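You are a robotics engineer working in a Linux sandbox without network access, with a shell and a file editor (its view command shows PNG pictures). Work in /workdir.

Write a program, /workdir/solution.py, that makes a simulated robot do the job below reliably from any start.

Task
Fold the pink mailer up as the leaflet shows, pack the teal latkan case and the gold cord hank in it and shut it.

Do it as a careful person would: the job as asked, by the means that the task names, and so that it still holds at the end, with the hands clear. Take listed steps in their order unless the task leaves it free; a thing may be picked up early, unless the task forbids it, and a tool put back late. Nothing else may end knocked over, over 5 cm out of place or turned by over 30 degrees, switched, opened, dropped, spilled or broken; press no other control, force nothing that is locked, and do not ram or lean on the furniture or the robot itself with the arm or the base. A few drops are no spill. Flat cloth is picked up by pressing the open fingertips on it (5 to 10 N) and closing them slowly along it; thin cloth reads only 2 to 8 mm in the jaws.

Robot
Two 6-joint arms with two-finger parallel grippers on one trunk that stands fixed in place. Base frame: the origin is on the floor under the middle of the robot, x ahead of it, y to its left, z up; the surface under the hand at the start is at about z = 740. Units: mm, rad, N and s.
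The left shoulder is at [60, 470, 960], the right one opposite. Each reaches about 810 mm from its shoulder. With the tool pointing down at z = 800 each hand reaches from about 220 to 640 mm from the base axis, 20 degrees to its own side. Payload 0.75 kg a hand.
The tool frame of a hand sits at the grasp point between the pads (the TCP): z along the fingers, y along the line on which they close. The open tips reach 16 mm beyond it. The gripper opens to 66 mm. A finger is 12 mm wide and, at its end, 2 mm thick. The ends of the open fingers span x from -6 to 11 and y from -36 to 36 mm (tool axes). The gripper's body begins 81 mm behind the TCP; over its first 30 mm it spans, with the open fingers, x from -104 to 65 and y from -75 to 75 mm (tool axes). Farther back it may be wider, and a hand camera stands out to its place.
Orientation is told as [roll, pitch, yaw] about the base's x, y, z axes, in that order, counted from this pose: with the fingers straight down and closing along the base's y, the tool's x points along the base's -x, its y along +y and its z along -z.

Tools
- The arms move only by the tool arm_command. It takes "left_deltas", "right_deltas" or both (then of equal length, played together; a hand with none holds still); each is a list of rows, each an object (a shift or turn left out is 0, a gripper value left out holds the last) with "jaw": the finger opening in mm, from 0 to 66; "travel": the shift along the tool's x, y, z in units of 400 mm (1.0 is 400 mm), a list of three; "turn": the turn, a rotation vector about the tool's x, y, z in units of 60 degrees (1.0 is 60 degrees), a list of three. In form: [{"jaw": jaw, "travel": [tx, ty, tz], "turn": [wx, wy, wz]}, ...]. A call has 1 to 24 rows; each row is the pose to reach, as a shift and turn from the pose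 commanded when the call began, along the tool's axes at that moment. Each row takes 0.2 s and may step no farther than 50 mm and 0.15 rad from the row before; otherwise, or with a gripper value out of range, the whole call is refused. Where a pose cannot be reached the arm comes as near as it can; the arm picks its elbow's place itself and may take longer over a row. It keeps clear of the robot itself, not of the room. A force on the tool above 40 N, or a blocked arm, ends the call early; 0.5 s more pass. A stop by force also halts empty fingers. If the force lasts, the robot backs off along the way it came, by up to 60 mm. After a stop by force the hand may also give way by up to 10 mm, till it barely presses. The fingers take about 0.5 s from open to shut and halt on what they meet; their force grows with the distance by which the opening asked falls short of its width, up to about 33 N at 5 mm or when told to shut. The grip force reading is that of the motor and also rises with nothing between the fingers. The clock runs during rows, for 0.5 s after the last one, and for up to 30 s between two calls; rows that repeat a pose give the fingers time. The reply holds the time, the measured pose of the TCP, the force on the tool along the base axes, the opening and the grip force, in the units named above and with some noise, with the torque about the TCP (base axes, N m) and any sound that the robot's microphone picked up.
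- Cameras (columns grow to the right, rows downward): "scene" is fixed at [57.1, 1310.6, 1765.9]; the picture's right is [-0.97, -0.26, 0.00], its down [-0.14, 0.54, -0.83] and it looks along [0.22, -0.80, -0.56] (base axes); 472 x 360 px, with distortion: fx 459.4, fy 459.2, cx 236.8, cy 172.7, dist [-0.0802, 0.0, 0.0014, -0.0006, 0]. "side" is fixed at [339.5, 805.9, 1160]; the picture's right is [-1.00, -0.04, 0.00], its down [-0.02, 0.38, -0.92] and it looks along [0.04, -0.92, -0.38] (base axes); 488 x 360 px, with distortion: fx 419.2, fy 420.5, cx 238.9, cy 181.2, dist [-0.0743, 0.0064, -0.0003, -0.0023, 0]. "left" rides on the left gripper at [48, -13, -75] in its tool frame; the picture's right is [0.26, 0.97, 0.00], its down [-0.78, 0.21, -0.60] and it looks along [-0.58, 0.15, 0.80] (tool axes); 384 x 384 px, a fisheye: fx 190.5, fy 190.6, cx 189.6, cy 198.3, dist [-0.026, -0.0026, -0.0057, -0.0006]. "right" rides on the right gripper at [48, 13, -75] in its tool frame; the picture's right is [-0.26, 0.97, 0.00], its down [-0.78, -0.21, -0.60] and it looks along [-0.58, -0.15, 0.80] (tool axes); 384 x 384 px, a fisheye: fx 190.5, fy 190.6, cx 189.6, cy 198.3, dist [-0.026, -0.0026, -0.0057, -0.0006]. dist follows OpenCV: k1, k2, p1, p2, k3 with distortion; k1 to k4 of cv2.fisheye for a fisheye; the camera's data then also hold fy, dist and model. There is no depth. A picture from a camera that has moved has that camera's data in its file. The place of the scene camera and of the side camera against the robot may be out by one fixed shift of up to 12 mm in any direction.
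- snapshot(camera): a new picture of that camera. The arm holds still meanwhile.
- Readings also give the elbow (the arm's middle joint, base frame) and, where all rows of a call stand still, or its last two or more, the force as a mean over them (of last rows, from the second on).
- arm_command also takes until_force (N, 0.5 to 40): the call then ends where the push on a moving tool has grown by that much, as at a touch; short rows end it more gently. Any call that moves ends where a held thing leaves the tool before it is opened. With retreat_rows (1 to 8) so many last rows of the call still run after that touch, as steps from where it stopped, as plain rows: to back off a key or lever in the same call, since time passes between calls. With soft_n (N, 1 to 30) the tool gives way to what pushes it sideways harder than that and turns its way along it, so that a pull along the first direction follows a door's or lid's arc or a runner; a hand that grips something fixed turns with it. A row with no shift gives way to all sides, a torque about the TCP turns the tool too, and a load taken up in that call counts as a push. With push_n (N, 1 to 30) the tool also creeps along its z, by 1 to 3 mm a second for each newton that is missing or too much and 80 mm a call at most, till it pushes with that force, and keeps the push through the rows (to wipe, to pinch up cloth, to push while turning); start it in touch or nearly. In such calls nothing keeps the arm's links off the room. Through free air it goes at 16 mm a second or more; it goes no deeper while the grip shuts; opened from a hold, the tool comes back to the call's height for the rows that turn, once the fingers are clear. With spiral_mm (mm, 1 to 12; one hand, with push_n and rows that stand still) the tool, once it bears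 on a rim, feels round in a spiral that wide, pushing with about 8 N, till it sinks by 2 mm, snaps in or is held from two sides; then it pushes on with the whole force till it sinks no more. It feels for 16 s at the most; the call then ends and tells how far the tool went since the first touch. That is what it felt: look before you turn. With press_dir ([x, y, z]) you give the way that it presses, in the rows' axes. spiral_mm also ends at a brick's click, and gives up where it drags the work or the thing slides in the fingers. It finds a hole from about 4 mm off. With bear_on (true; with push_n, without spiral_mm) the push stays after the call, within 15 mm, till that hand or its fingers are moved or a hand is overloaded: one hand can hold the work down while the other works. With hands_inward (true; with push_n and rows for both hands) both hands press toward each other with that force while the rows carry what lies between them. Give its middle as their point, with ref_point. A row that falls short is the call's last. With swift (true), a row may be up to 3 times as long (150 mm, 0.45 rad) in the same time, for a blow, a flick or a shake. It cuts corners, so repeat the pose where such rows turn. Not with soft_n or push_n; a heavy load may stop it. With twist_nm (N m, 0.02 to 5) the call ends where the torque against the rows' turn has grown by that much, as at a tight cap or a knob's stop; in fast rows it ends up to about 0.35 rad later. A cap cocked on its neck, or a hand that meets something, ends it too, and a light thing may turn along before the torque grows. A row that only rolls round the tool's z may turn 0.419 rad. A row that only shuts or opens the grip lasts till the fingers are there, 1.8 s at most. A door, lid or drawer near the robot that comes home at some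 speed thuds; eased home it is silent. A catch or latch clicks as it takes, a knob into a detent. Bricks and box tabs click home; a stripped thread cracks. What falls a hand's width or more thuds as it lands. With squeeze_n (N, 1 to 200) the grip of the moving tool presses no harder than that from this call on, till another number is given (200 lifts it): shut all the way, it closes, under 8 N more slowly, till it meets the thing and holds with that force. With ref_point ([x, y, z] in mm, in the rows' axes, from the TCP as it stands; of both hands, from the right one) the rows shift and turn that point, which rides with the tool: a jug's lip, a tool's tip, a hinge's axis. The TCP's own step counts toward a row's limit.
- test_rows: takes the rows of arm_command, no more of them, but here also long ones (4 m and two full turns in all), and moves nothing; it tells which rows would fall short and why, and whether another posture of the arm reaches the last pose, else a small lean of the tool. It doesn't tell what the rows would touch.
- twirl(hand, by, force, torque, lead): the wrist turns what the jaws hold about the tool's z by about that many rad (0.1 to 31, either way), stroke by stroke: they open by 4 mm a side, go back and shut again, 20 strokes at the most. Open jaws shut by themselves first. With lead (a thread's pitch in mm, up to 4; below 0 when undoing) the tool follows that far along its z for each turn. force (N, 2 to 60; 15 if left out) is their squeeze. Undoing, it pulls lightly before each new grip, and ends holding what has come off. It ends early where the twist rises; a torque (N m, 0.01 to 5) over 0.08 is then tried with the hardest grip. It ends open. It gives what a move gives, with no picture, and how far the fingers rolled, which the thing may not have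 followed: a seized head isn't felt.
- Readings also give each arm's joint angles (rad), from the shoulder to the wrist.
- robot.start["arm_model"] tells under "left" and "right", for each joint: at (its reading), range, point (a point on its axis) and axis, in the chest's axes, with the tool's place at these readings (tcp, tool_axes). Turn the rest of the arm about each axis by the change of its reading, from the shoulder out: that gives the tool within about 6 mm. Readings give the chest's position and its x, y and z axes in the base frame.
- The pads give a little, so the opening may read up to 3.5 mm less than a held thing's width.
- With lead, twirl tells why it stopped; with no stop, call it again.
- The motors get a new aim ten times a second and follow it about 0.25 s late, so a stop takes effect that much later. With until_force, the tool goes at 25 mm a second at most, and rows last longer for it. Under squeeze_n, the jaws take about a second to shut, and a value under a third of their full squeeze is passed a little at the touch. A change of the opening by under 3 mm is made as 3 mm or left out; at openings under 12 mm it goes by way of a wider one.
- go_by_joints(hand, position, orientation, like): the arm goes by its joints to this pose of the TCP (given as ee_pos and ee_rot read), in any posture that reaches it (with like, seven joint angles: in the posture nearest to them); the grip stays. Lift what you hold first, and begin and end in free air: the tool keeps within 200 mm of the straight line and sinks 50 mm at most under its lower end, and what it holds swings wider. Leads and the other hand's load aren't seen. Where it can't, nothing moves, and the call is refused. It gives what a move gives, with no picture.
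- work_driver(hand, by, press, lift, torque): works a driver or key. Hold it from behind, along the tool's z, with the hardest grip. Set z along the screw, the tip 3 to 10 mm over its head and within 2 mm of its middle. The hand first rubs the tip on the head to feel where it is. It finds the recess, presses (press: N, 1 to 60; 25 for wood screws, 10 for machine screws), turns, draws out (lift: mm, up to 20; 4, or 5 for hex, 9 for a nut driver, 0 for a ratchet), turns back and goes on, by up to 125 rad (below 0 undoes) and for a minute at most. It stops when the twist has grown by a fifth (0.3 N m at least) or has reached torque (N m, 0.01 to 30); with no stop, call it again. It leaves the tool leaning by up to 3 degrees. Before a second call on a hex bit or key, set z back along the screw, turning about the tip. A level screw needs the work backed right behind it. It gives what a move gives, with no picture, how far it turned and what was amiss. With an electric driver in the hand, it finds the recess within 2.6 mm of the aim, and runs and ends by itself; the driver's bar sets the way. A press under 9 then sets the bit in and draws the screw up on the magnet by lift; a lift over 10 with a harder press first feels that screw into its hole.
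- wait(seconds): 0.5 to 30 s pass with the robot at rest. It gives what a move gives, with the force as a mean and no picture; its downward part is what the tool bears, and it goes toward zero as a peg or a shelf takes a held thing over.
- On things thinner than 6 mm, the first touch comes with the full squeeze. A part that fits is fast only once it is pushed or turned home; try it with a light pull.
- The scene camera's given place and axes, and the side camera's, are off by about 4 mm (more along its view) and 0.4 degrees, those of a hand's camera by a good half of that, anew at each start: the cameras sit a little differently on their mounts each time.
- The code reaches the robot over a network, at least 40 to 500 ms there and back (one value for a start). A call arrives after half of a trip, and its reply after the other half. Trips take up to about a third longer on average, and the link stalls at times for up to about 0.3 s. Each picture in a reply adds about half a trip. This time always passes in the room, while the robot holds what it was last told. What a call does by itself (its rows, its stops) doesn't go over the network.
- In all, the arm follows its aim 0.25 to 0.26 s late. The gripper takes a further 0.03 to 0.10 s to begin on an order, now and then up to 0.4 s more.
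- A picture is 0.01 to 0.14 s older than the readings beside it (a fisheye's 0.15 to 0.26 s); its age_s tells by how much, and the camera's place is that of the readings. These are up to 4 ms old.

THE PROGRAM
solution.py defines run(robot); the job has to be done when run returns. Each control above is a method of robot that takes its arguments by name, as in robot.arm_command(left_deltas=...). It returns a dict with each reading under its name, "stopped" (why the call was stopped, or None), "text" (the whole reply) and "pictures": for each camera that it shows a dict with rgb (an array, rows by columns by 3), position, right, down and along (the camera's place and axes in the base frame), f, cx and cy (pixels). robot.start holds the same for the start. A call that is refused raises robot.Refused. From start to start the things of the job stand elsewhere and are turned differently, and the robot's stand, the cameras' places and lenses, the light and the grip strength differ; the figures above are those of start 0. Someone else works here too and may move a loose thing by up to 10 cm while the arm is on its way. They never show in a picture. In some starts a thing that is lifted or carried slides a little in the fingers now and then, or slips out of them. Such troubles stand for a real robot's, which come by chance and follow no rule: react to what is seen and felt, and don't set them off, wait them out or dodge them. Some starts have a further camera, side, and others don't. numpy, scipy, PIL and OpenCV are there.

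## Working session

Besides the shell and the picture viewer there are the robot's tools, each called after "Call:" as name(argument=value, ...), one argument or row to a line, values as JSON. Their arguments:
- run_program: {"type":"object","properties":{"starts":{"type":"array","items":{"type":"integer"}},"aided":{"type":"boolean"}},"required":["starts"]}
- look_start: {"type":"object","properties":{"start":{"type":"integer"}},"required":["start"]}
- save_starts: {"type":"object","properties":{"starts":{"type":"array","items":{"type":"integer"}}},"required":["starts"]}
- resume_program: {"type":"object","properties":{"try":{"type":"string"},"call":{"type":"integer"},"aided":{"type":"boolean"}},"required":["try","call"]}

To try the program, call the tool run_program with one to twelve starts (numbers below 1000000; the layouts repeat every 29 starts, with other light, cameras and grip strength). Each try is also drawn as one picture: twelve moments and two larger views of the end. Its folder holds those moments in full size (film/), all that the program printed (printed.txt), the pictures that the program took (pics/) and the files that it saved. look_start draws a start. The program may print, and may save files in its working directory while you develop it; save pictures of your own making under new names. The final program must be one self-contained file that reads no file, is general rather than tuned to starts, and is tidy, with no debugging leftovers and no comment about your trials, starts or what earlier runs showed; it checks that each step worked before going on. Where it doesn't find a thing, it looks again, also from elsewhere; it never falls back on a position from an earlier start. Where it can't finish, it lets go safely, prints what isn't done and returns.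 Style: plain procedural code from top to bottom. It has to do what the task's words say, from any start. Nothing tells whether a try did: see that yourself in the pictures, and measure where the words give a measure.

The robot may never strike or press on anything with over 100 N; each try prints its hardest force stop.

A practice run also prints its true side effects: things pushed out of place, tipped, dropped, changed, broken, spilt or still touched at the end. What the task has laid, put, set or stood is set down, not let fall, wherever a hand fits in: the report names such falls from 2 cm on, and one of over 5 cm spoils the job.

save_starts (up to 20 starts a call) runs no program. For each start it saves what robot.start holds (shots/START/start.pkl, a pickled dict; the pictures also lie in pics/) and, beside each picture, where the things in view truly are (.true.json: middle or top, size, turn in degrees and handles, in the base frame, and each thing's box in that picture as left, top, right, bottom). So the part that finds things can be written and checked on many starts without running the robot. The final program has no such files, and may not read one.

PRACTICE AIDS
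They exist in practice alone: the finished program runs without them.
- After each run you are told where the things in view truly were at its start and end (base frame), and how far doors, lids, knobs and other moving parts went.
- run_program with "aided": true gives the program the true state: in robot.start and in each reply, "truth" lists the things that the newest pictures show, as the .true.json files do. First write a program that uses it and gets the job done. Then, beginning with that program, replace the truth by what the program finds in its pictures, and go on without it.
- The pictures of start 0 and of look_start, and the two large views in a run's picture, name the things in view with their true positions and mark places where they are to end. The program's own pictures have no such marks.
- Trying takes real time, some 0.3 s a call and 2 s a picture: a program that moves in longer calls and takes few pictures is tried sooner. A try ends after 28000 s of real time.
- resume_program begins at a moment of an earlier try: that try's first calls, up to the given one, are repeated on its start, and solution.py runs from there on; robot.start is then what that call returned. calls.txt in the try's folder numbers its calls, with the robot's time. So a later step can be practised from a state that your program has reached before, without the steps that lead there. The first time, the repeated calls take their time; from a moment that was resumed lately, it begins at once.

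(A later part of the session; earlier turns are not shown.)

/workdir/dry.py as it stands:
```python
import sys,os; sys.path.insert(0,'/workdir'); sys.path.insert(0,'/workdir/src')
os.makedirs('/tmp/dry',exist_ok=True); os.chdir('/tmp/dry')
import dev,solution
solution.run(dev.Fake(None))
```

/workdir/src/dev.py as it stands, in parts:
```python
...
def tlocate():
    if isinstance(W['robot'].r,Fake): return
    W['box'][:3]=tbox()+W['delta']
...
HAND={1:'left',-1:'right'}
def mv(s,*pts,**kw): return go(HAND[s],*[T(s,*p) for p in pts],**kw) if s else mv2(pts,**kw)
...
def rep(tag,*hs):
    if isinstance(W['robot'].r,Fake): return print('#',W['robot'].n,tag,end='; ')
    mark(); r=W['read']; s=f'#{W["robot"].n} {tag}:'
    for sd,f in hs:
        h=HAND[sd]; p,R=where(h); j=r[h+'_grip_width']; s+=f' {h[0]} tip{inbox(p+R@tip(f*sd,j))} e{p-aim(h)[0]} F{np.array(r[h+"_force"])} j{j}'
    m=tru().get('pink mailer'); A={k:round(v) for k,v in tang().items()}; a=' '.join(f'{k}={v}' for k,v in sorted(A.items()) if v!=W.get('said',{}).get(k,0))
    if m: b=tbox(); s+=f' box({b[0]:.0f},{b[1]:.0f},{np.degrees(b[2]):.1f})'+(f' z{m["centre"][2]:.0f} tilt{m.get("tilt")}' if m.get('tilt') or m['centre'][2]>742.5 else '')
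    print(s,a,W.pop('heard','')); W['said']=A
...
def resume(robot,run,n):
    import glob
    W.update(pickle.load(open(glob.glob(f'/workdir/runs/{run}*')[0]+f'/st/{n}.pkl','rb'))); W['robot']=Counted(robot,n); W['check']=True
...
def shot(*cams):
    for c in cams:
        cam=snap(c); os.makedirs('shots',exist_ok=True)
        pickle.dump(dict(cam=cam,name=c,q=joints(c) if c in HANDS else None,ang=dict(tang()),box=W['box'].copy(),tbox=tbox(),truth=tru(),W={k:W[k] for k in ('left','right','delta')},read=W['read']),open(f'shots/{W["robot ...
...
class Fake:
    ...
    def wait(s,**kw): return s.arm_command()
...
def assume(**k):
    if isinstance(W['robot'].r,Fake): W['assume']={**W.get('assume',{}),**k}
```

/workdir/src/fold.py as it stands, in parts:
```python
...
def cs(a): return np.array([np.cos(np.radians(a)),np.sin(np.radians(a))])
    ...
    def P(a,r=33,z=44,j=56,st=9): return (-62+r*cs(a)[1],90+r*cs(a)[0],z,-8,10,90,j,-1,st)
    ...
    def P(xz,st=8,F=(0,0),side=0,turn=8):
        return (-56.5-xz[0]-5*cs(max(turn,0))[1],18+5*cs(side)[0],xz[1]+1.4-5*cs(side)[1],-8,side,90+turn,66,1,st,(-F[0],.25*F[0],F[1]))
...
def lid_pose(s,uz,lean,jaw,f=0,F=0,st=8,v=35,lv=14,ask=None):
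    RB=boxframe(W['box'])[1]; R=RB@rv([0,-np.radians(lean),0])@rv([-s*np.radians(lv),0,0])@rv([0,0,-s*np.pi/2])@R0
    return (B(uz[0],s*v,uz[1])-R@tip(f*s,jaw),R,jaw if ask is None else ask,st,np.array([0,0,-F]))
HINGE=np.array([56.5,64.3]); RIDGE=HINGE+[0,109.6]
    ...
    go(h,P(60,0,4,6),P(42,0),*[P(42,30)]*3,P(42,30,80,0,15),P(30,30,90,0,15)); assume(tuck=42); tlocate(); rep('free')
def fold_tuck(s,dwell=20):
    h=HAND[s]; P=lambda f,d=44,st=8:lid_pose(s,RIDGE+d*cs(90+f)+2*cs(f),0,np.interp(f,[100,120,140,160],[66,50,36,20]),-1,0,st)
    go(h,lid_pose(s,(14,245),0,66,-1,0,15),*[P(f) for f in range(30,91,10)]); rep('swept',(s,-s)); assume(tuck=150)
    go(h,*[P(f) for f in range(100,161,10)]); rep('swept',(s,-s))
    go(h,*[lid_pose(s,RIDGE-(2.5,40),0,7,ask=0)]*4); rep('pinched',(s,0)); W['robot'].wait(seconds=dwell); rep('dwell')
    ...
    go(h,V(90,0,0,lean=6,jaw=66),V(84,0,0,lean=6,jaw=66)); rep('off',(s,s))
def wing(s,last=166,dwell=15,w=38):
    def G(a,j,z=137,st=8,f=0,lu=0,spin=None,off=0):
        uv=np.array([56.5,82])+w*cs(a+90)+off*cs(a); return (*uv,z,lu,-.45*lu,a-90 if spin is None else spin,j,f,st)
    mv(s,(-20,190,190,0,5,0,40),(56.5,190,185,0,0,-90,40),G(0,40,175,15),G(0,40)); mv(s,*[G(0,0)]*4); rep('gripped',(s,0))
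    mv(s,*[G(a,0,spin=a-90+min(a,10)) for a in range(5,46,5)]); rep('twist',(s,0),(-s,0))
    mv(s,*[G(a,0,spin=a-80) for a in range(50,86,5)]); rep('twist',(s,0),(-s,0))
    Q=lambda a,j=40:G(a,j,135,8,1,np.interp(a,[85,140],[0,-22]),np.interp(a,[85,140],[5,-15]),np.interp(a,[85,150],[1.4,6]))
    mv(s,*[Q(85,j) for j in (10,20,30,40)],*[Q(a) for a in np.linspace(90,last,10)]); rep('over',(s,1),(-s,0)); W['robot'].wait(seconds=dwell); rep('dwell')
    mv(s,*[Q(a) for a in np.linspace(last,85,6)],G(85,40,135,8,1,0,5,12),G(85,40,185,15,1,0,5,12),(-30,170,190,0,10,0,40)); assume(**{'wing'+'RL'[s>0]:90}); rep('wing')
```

Call:
resume_program(
  try="083_start18",
  call=208,
  aided=true,
)

```text
start 18: the program ran to its end; ended at 795 s after 12 calls; force stops 0; side effects: order box lid is still touched; picture: runs/085_start18/film.png
truly, at the start (base frame, mm): pink mailer middle [314.0, 49.0, 741.0], turned -91.0 degrees; teal latkan case middle [396.0, 345.0, 749.0], turned 25.0 degrees; pink mailer inside top [318.0, 49.0, 743.0], turned -91.0 degrees; gold cord hank middle [410.0, -287.0, 748.0], turned -156.0 degrees; pink mailer left back ear middle [404.0, 162.0, 741.0], turned to 0.0 degrees (shut 90.0, open 0.0); pink mailer left outer wall middle [317.0, 174.0, 741.0], turned to -0.0 degrees (shut 90.0, open 0.0); pink mailer left wall top middle [318.0, 209.0, 741.0], turned to 0.0 degrees (shut 90.0, open 0.0); pink mailer left inner wall middle [319.0, 243.0, 741.0], turned to 0.0 degrees (shut 90.0, open 0.0); pink mailer left lid wing middle [492.0, 150.0, 741.0], turned to 0.0 degrees (shut 90.0, open 0.0); pink mailer back wall middle [402.0, 47.0, 741.0], turned to -0.0 degrees (shut 90.0, open 0.0); pink mailer left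 front ear middle [231.0, 166.0, 741.0], turned to -0.0 degrees (shut 90.0, open 0.0); pink mailer lid middle [489.0, 45.0, 741.0], turned to -0.0 degrees (shut 90.0, open 0.0); pink mailer right outer wall middle [311.0, -76.0, 741.0], turned to -0.0 degrees (shut 90.0, open 0.0); pink mailer right wall top middle [310.0, -111.0, 741.0], turned to 0.0 degrees (shut 90.0, open 0.0); pink mailer right front ear middle [225.0, -64.0, 741.0], turned to -0.0 degrees (shut 90.0, open 0.0); pink mailer right inner wall middle [309.0, -145.0, 741.0], turned to 0.0 degrees (shut 90.0, open 0.0)
truly, at the end (base frame, mm): pink mailer middle [348.0, 10.0, 741.0], turned -94.0 degrees; teal latkan case middle [370.0, 4.0, 752.0], turned -2.0 degrees; pink mailer inside top [352.0, 10.0, 743.0], turned -94.0 degrees; gold cord hank middle [371.0, 11.0, 769.0], turned 178.0 degrees; pink mailer lid middle [348.0, 10.0, 811.0], turned to 81.8 degrees (shut 90.0, open 0.0); pink mailer tuck flap middle [297.0, 14.0, 790.0], turned to 103.2 degrees (shut 90.0, open 0.0); pink mailer left lid wing middle [351.0, 91.0, 788.0], turned to 92.1 degrees (shut 90.0, open 0.0); pink mailer left wall top middle [354.0, 100.0, 804.0], turned to 91.0 degrees (shut 90.0, open 0.0); pink mailer front wall middle [291.0, 14.0, 773.0], turned to 89.4 degrees (shut 90.0, open 0.0); pink mailer left front ear middle [322.0, 102.0, 772.0], turned to 89.5 degrees (shut 90.0, open 0.0); pink mailer left outer wall middle [354.0, 104.0, 773.0], turned to 89.6 degrees (shut 90.0, open 0.0); pink mailer back wall middle [403.0, 6.0, 773.0], turned to 91.2 degrees (shut 90.0, open 0.0); pink mailer right lid wing middle [339.0, -71.0, 788.0], turned to 91.0 degrees (shut 90.0, open 0.0); pink mailer right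 wall top middle [341.0, -80.0, 805.0], turned to 87.5 degrees (shut 90.0, open 0.0); pink mailer right inner wall middle [342.0, -76.0, 774.0], turned to 91.8 degrees (shut 90.0, open 0.0); pink mailer right front ear middle [310.0, -77.0, 772.0], turned to 89.5 degrees (shut 90.0, open 0.0)
truly, parts that move: pink mailer left back ear turns from 90 (shut) to 0 (open) degrees: 0 at the start, 0 to 0 on the way, 0 at the end; pink mailer left outer wall turns from 90 (shut) to 0 (open) degrees: -0 at the start, -0 to 89.6 on the way, 89.6 at the end; pink mailer left wall top turns from 90 (shut) to 0 (open) degrees: 0 at the start, 0 to 91.1 on the way, 91 at the end; pink mailer left inner wall turns from 90 (shut) to 0 (open) degrees: 0 at the start, 0 to 89.3 on the way, 89.1 at the end; pink mailer left lid wing turns from 90 (shut) to 0 (open) degrees: 0 at the start, -0.9 to 154.1 on the way, 92.1 at the end; pink mailer back wall turns from 90 (shut) to 0 (open) degrees: -0 at the start, -0 to 91.3 on the way, 91.2 at the end; pink mailer left front ear turns from 90 (shut) to 0 (open) degrees: -0 at the start, -0 to 89.5 on the way, 89.5 at the end; pink mailer lid turns from 90 (shut) to 0 (open) degrees: -0 at the start, -5.1 to 91.5 on the way, 81.8 at the end
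#209 pressed: l tip[ 52.6  33.8 135.7] e[-1.4 -1.1 -1.5] F[-4.1  2.7 13.1] j6.9 box(364,6,-6.7) back=90 lid=0 
#210 lid: l tip[ 15.9  35.7 125. ] e[-1.7  0.9 -1.1] F[ 0.  -2.9 10.6] j6.9 box(364,6,-6.7) back=91 lid=28 
#211 lid: l tip[-11.   36.8  90. ] e[-2.7  2.  -8.3] F[ 2.1 -3.1  6.5] j7.2 box(367,5,-7.0) lid=64 
#212 opened: l tip[-7.2 35.8 93.2] e[ 2.1  0.5 -1.9] F[-0.4  1.3  0.4] j38.4 box(367,5,-7.0) lid=65 tuck=128 
#213 entered: l tip[-13.3  36.2  85.7] e[-2.3  1.7 -4.9] F[ 2.5 -1.8  2.7] j43.2 box(364,7,-6.0) lid=71 tuck=120 
#214 down: l tip[-16.4  37.1  64.8] e[ 0.8  2.3 -0.8] F[-0.7  2.  12. ] j64.2 box(347,12,-4.0) lid=92 tuck=103 
#215 press: l tip[-16.2  37.6  63.8] e[ 1.1  2.9 -1.8] F[-1.   1.2 17.4] j64.2 box(347,12,-4.0)  
#216 press: l tip[-17.1  37.3  63.7] e[ 0.1  2.7 -1.9] F[-0.5 -0.5 19.8] j64.5 box(347,12,-4.0)  
#217 press: l tip[-16.4  37.8  63.8] e[ 0.8  3.3 -2. ] F[ 1.2 -4.9 27.3] j64.5 box(347,12,-4.0)  
#218 off: l tip[-15.2  35.   72.7] e[ 1.5 -0.1 -0.4] F[-0.2  0.7 -0.9] j63.9 box(348,10,-4.0) lid=83
```

```bash
cd /workdir
python3 - <<'E'
s=open('/workdir/src/fold.py').read()
a=s.index("def fold_tuck"); b=s.index("def wing")
s=s[:a]+'''def vee(s,lam,f,F=0,r=91,d=30):
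    a=HINGE+109.6*cs(90+lam)+d*cs(90+lam+f)+1.4*cs(lam+f); b=HINGE+r*cs(90+lam)+1.4*cs(lam); e=b-a
    return lid_pose(s,b,np.degrees(np.arctan2(e[1],e[0])),np.hypot(*e),1,F,6)
def fold_tuck(s):
    h=HAND[s]; P=lambda f,d=30,st=8:lid_pose(s,RIDGE+d*cs(90+f)+1.4*cs(f),np.interp(f,[90,120],[0,-10]),np.interp(f,[90,120],[56,36]),-1,0,st)
    go(h,lid_pose(s,(24,245),0,56,-1,0,15),lid_pose(s,(32,215),0,56,-1,0,15),*[P(f) for f in range(40,91,10)]); rep('swept',(s,-s)); assume(tuck=120)
    go(h,*[P(f) for f in range(100,121,10)],*[vee(s,0,124)]*3); rep('vee',(s,s))
def shut_lid(s):
    h=HAND[s]; P=lambda lam,F,lean,jaw:lid_pose(s,HINGE+91*cs(90+lam)+1.4*cs(lam),lean,jaw,1,F,6)
    go(h,vee(s,0,124,7)); rep('pressed',(s,s))
    for A in (range(5,21,5),range(25,46,5),range(50,67,4)): go(h,*[vee(s,a,124,np.interp(a,[30,60],[7,2])) for a in A]); rep('lid',(s,s))
    go(h,P(68,2,40,42),P(70,2,20,50),P(72,2,6,54)); rep('opened',(s,s))
    for a in (78,84,88,90): go(h,*[P(a,3,6,54)]*2); rep('down',(s,s))
    for F in (10,15,21): go(h,*[P(90,F,6,54)]*3); rep('press',(s,s))
    go(h,P(90,0,6,54),P(80,0,6,54)); rep('off',(s,s))
'''+s[b:]
open('/workdir/src/fold.py','w').write(s)
E
cat > solution.py <<'E'
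import sys; sys.path.insert(0,'/workdir/src')
from fold import *
def run(robot):
    resume(robot,'083',204); W['check']=False; tlocate(); fold_tuck(1); shut_lid(1)
    shot('scene','side')
E
python3 dry.py 2>&1 | grep -E "near|Error"
```

```text
(no output)
```

Call:
resume_program(
  try="083_start18",
  call=204,
  aided=true,
)

```text
start 18: the program ran to its end; ended at 776 s after 17 calls; force stops 0; side effects: none; picture: runs/086_start18/film.png
truly, at the start (base frame, mm): pink mailer middle [314.0, 49.0, 741.0], turned -91.0 degrees; teal latkan case middle [396.0, 345.0, 749.0], turned 25.0 degrees; pink mailer inside top [318.0, 49.0, 743.0], turned -91.0 degrees; gold cord hank middle [410.0, -287.0, 748.0], turned -156.0 degrees; pink mailer left back ear middle [404.0, 162.0, 741.0], turned to 0.0 degrees (shut 90.0, open 0.0); pink mailer left outer wall middle [317.0, 174.0, 741.0], turned to -0.0 degrees (shut 90.0, open 0.0); pink mailer left wall top middle [318.0, 209.0, 741.0], turned to 0.0 degrees (shut 90.0, open 0.0); pink mailer left inner wall middle [319.0, 243.0, 741.0], turned to 0.0 degrees (shut 90.0, open 0.0); pink mailer left lid wing middle [492.0, 150.0, 741.0], turned to 0.0 degrees (shut 90.0, open 0.0); pink mailer back wall middle [402.0, 47.0, 741.0], turned to -0.0 degrees (shut 90.0, open 0.0); pink mailer left front ear middle [231.0, 166.0, 741.0], turned to -0.0 degrees (shut 90.0, open 0.0); pink mailer lid middle [489.0, 45.0, 741.0], turned to -0.0 degrees (shut 90.0, open 0.0); pink mailer right outer wall middle [311.0, -76.0, 741.0], turned to -0.0 degrees (shut 90.0, open 0.0); pink mailer right wall top middle [310.0, -111.0, 741.0], turned to 0.0 degrees (shut 90.0, open 0.0); pink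 mailer right front ear middle [225.0, -64.0, 741.0], turned to -0.0 degrees (shut 90.0, open 0.0); pink mailer right inner wall middle [309.0, -145.0, 741.0], turned to 0.0 degrees (shut 90.0, open 0.0)
truly, at the end (base frame, mm): pink mailer middle [341.0, 4.0, 741.0], turned -96.0 degrees; teal latkan case middle [365.0, -1.0, 752.0], turned -6.0 degrees; pink mailer inside top [345.0, 4.0, 743.0], turned -96.0 degrees; gold cord hank middle [367.0, 6.0, 769.0], turned 175.0 degrees; pink mailer lid middle [341.0, 4.0, 802.0], turned to 91.1 degrees (shut 90.0, open 0.0); pink mailer left wall top middle [350.0, 94.0, 804.0], turned to 91.0 degrees (shut 90.0, open 0.0); pink mailer tuck flap middle [287.0, 9.0, 772.0], turned to 88.5 degrees (shut 90.0, open 0.0); pink mailer front wall middle [284.0, 10.0, 773.0], turned to 89.2 degrees (shut 90.0, open 0.0); pink mailer left lid wing middle [350.0, 85.0, 779.0], turned to 92.1 degrees (shut 90.0, open 0.0); pink mailer left inner wall middle [350.0, 90.0, 773.0], turned to 89.1 degrees (shut 90.0, open 0.0); pink mailer left outer wall middle [350.0, 97.0, 773.0], turned to 89.6 degrees (shut 90.0, open 0.0); pink mailer back wall middle [396.0, -2.0, 773.0], turned to 91.2 degrees (shut 90.0, open 0.0); pink mailer right wall top middle [332.0, -86.0, 805.0], turned to 87.5 degrees (shut 90.0, open 0.0); pink mailer right lid wing middle [333.0, -77.0, 779.0], turned to 91.0 degrees (shut 90.0, open 0.0); pink mailer right front ear middle [300.0, -82.0, 772.0], turned to 89.5 degrees (shut 90.0, open 0.0); pink mailer right inner wall middle [332.0, -82.0, 774.0], turned to 91.8 degrees (shut 90.0, open 0.0)
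truly, parts that move: pink mailer left back ear turns from 90 (shut) to 0 (open) degrees: 0 at the start, 0 to 0 on the way, 0 at the end; pink mailer left outer wall turns from 90 (shut) to 0 (open) degrees: -0 at the start, -0 to 89.6 on the way, 89.6 at the end; pink mailer left wall top turns from 90 (shut) to 0 (open) degrees: 0 at the start, 0 to 91.1 on the way, 91 at the end; pink mailer left inner wall turns from 90 (shut) to 0 (open) degrees: 0 at the start, 0 to 89.3 on the way, 89.1 at the end; pink mailer left lid wing turns from 90 (shut) to 0 (open) degrees: 0 at the start, -0.9 to 154.1 on the way, 92.1 at the end; pink mailer back wall turns from 90 (shut) to 0 (open) degrees: -0 at the start, -0 to 91.2 on the way, 91.2 at the end; pink mailer left front ear turns from 90 (shut) to 0 (open) degrees: -0 at the start, -0 to -0 on the way, -0 at the end; pink mailer lid turns from 90 (shut) to 0 (open) degrees: -0 at the start, -5.1 to 91.2 on the way, 91.1 at the end
#205 swept: l tip[ 26.7  33.8 180.5] e[ 0.1 -1.   5.3] F[ 3.2 -2.9  7.6] j56.1 box(361,6,-6.0) back=91 lid=8 tuck=61 
#206 vee: l tip[ 60.6  33.2 173.4] e[ 2.  -1.5 17.8] F[ 3.3 -1.4 14.7] j27.6 box(360,6,-5.8) back=90 lid=6 tuck=82 
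#207 pressed: l tip[ 53.1  34.5 149.2] e[-4.8 -0.2 -5.9] F[ 0.2 -0.9  5.7] j27.6 box(361,6,-5.5) lid=4 tuck=135 
#208 lid: l tip[ 25.1  39.  135.9] e[ -1.3   4.  -14.1] F[ 4.6 -4.5  2.5] j27.9 box(349,8,-6.4) back=91 lid=13 tuck=146 
#209 lid: l tip[ -7.8  38.4 124. ] e[-0.9  3.3 -5.6] F[ 0.5 -0.9  3.1] j27.9 box(344,7,-6.0) lid=35 tuck=147 
#210 lid: l tip[-26.   36.8 101. ] e[-0.   1.7 -2. ] F[ 0.7 -0.2  3.6] j28.2 box(344,4,-7.0) lid=58 tuck=146 
#211 opened: l tip[-27.4  34.6  93.9] e[ 1.9 -0.4 -0. ] F[-1.3  4.7  3.6] j54.6 box(342,3,-6.0) lid=65 tuck=105 
#212 down: l tip[-33.3  35.6  81.5] e[-1.2  0.7 -2.9] F[ 2.9 -0.2  3.5] j54.6 box(341,5,-6.0) lid=76 tuck=100 
#213 down: l tip[-34.6  36.   73.2] e[-0.9  1.1 -1.8] F[ 1.9 -1.1  3.7] j54.6 box(341,5,-6.0) lid=84 tuck=96 
#214 down: l tip[-34.6  35.9  67. ] e[-0.2  0.9 -1.8] F[ 0.8 -0.2  6. ] j54.3 box(341,5,-6.0) lid=89 tuck=91 
#215 down: l tip[-34.6  36.2  63.5] e[-0.2  1.3 -2.1] F[ 0.9  1.6 10.5] j54.6 box(341,5,-6.0) lid=91 tuck=88 
#216 press: l tip[-35.6  36.3  63. ] e[-1.2  1.6 -2.7] F[ 1.1 -0.6 15.5] j54.6 box(341,5,-6.0)  
#217 press: l tip[-35.5  36.1  63. ] e[-1.3  1.6 -2.8] F[ 2.3 -4.4 21.2] j54.9 box(341,5,-6.0)  
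#218 press: l tip[-35.8  36.   63. ] e[-1.6  2.  -2.9] F[ 0.  -1.3 26.6] j54.9 box(341,5,-6.0)  
#219 off: l tip[-32.9  34.6  78.4] e[-0.1 -0.3 -2.9] F[-0.9  1.  -1.8] j54.3 box(341,4,-6.0)
```

```bash
cd /workdir
python3 - <<'E'
s=open('/workdir/src/fold.py').read()
a=s.index("def vee"); b=s.index("def wing")
s=s[:a]+'''def vee(s,lam,f,F=0,r=85,d=39):
    a=HINGE+109.6*cs(90+lam)+d*cs(90+lam+f)+1.4*cs(lam+f); b=HINGE+r*cs(90+lam)+1.4*cs(lam); e=b-a
    return lid_pose(s,b,np.degrees(np.arctan2(e[1],e[0])),np.hypot(*e),1,F,6)
def fold_tuck(s):
    h=HAND[s]; P=lambda f,d=39,st=8:lid_pose(s,RIDGE+d*cs(90+f)+1.4*cs(f),np.interp(f,[90,120],[0,-6]),np.interp(f,[90,125],[62,42]),-1,np.interp(f,[40,70,100,125],[0,4,4,0]),st)
    go(h,lid_pose(s,(16,245),0,62,-1,0,15),lid_pose(s,(25,218),0,62,-1,0,15),*[P(f) for f in range(45,91,9)]); rep('swept',(s,-s)); assume(tuck=120)
    go(h,*[P(f) for f in range(100,126,5)],*[vee(s,0,128)]*3); rep('vee',(s,s))
def shut_lid(s):
    h=HAND[s]; P=lambda lam,F,lean,jaw:lid_pose(s,HINGE+85*cs(90+lam)+1.4*cs(lam),lean,jaw,1,F,6)
    for A in ((0,3,6,10,15,20),range(25,46,5),range(50,71,4)): go(h,*[vee(s,a,128,np.interp(a,[0,4,20,60],[3,8,6,3])) for a in A]); rep('lid',(s,s))
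    go(h,P(70,2,35,40),P(71,2,20,50),P(72,2,6,58)); rep('opened',(s,s))
    for a in (80,85,88,90): go(h,*[P(a,3,6,58)]*2); rep('down',(s,s))
    for F in (10,): go(h,*[P(90,F,6,58)]*3); rep('press',(s,s))
    go(h,P(90,0,6,58),P(80,0,6,58)); rep('off',(s,s))
'''+s[b:]
open('/workdir/src/fold.py','w').write(s)
E
cat > solution.py <<'E'
import sys; sys.path.insert(0,'/workdir/src')
from fold import *
def run(robot):
    resume(robot,'083',204); W['check']=False; tlocate(); fold_tuck(1); shut_lid(1)
    mv(1,(-20,35,130,0,10,-90,58),(-20,200,160,0,10,-45,58)); W['robot'].wait(seconds=30); rep('end'); print(W['last']['text'])
    shot('scene','side')
E
python3 dry.py 2>&1 | grep -E "near|Error"
```

```text
(no output)
```

Call:
resume_program(
  try="083_start18",
  call=204,
  aided=true,
)

```text
start 18: the program ran to its end; ended at 808 s after 16 calls; force stops 0; side effects: none; picture: runs/087_start18/film.png
truly, at the start (base frame, mm): pink mailer middle [314.0, 49.0, 741.0], turned -91.0 degrees; teal latkan case middle [396.0, 345.0, 749.0], turned 25.0 degrees; pink mailer inside top [318.0, 49.0, 743.0], turned -91.0 degrees; gold cord hank middle [410.0, -287.0, 748.0], turned -156.0 degrees; pink mailer left back ear middle [404.0, 162.0, 741.0], turned to 0.0 degrees (shut 90.0, open 0.0); pink mailer left outer wall middle [317.0, 174.0, 741.0], turned to -0.0 degrees (shut 90.0, open 0.0); pink mailer left wall top middle [318.0, 209.0, 741.0], turned to 0.0 degrees (shut 90.0, open 0.0); pink mailer left inner wall middle [319.0, 243.0, 741.0], turned to 0.0 degrees (shut 90.0, open 0.0); pink mailer left lid wing middle [492.0, 150.0, 741.0], turned to 0.0 degrees (shut 90.0, open 0.0); pink mailer back wall middle [402.0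, 47.0, 741.0], turned to -0.0 degrees (shut 90.0, open 0.0); pink mailer left front ear middle [231.0, 166.0, 741.0], turned to -0.0 degrees (shut 90.0, open 0.0); pink mailer lid middle [489.0, 45.0, 741.0], turned to -0.0 degrees (shut 90.0, open 0.0); pink mailer right outer wall middle [311.0, -76.0, 741.0], turned to -0.0 degrees (shut 90.0, open 0.0); pink mailer right wall top middle [310.0, -111.0, 741.0], turned to 0.0 degrees (shut 90.0, open 0.0); pink mailer right front ear middle [225.0, -64.0, 741.0], turned to -0.0 degrees (shut 90.0, open 0.0); pink mailer right inner wall middle [309.0, -145.0, 741.0], turned to 0.0 degrees (shut 90.0, open 0.0)
truly, at the end (base frame, mm): pink mailer middle [335.0, 7.0, 741.0], turned -96.0 degrees; teal latkan case middle [359.0, 0.0, 752.0], turned -5.0 degrees; gold cord hank middle [361.0, 7.0, 769.0], turned 175.0 degrees; pink mailer left wall top middle [345.0, 96.0, 804.0], turned to 91.0 degrees (shut 90.0, open 0.0); pink mailer right wall top middle [325.0, -83.0, 805.0], turned to 87.5 degrees (shut 90.0, open 0.0); pink mailer left outer wall middle [345.0, 100.0, 773.0], turned to 89.6 degrees (shut 90.0, open 0.0); pink mailer left lid wing middle [345.0, 87.0, 779.0], turned to 92.1 degrees (shut 90.0, open 0.0); pink mailer left inner wall middle [344.0, 93.0, 773.0], turned to 89.1 degrees (shut 90.0, open 0.0); pink mailer right lid wing middle [327.0, -75.0, 779.0], turned to 91.0 degrees (shut 90.0, open 0.0); pink mailer right outer wall middle [325.0, -86.0, 773.0], turned to 89.6 degrees (shut 90.0, open 0.0); pink mailer right inner wall middle [326.0, -79.0, 774.0], turned to 91.8 degrees (shut 90.0, open 0.0); pink mailer right back ear middle [356.0, -86.0, 771.0], turned to 89.5 degrees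 (shut 90.0, open 0.0); pink mailer right front ear middle [294.0, -80.0, 772.0], turned to 89.5 degrees (shut 90.0, open 0.0); pink mailer lid middle [335.0, 7.0, 803.0], turned to 90.7 degrees (shut 90.0, open 0.0); pink mailer back wall middle [391.0, 1.0, 773.0], turned to 91.2 degrees (shut 90.0, open 0.0); pink mailer tuck flap middle [282.0, 12.0, 773.0], turned to 88.9 degrees (shut 90.0, open 0.0)
truly, parts that move: pink mailer left back ear turns from 90 (shut) to 0 (open) degrees: 0 at the start, 0 to 0 on the way, 0 at the end; pink mailer left outer wall turns from 90 (shut) to 0 (open) degrees: -0 at the start, -0 to 89.6 on the way, 89.6 at the end; pink mailer left wall top turns from 90 (shut) to 0 (open) degrees: 0 at the start, 0 to 91 on the way, 91 at the end; pink mailer left inner wall turns from 90 (shut) to 0 (open) degrees: 0 at the start, 0 to 89.1 on the way, 89.1 at the end; pink mailer left lid wing turns from 90 (shut) to 0 (open) degrees: 0 at the start, 0 to 92.2 on the way, 92.1 at the end; pink mailer back wall turns from 90 (shut) to 0 (open) degrees: -0 at the start, -0 to 91.2 on the way, 91.2 at the end; pink mailer left front ear turns from 90 (shut) to 0 (open) degrees: -0 at the start, -0 to -0 on the way, -0 at the end; pink mailer lid turns from 90 (shut) to 0 (open) degrees: -0 at the start, -0.1 to 91.2 on the way, 90.7 at the end
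#205 swept: l tip[ 14.4  35.2 170.8] e[-2.9  0.2 -4.8] F[ 3.  -3.6  7.2] j62.1 box(360,6,-5.8) lid=8 tuck=92 
#206 vee: l tip[ 55.5  34.8 143.6] e[-2.3 -0.1 -5.6] F[ 4.2 -5.   2.5] j33.0 box(361,6,-6.0) lid=1 tuck=135 
#207 lid: l tip[ 27.6  39.5 130.6] e[ -0.7   4.3 -13.7] F[ 4.4 -3.6  0.8] j33.3 box(349,8,-7.0) back=91 lid=12 tuck=146 
#208 lid: l tip[ -2.6  38.4 120.2] e[ 0.1  3.2 -5.1] F[1.  0.5 4.6] j33.6 box(341,8,-7.1) lid=34 tuck=149 
#209 lid: l tip[-21.4  35.8  97.8] e[1.6 0.6 3.2] F[-1.   2.2  9.6] j32.7 box(341,5,-8.0) z742 tilt1 front=91 lid=59 
#210 opened: l tip[-20.2  35.3  93.7] e[3.1 0.2 1.6] F[-1.6  4.2  3.7] j59.1 box(336,6,-6.0) front=89 lid=60 tuck=105 
#211 down: l tip[-26.4  35.4  78.6] e[-0.1  0.5 -1.8] F[ 2.9 -2.2  5.1] j59.4 box(335,6,-6.0) lid=76 tuck=100 
#212 down: l tip[-29.5  35.9  69.6] e[-1.9  1.2 -3.4] F[ 2.3 -0.3  3.6] j59.1 box(334,7,-6.0) lid=85 tuck=94 
#213 down: l tip[-29.6  35.9  66.3] e[-1.6  1.1 -2.3] F[ 0.  -0.1  6.5] j59.1 box(334,7,-6.0) lid=89 tuck=91 
#214 down: l tip[-29.1  35.5  64.8] e[-1.1  0.6 -0.9] F[ 0.9  2.7 10.8] j59.1 box(334,7,-6.0) lid=91 tuck=89 
#215 press: l tip[-29.6  35.9  64.2] e[-1.5  1.3 -1.5] F[-0.1  1.4 16.1] j59.1 box(334,7,-6.0)  
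#216 off: l tip[-25.7  34.8  77.7] e[ 0.7 -0.3 -2.8] F[-0.4  0.4 -2.4] j59.1 box(335,7,-6.0)  
#218 end: box(335,7,-6.0)  
t: 806.2
left_ee_pos: [360.5, 207.6, 920.9]
left_ee_rot: [-0.136, -0.146, -0.864]
left_force: [0.7, -0.9, -0.8]
left_mean force: [1.74, -1.46, -0.89]
left_moment: [-0.03, -0.03, -0.03]
left_grip_width: 59.1
left_finger_force: 0.1
left_joint angles: [0.635, 0.155, 0.0, 1.864, 0.195, 1.018, -0.333]
left_elbow: [145.0, 408.0, 1246.8]
right_ee_pos: [319.8, -171.3, 951.2]
right_ee_rot: [0.203, 0.033, -0.086]
right_force: [0.3, 0.3, -0.2]
right_mean force: [0.43, 0.43, -0.08]
right_moment: [0.03, -0.02, 0.0]
right_grip_width: 39.9
right_finger_force: 0.0
right_joint angles: [0.777, 0.094, 0.0, 1.838, 0.178, 1.082, 0.792]
right_elbow: [122.9, -408.1, 1252.9]
chest position: [0.2, 0.0, 960.1]
chest axes: [[1.0, 0.0, 0.0], [0.0, 1.0, 0.0], [0.0, 0.0, 1.0]]
```

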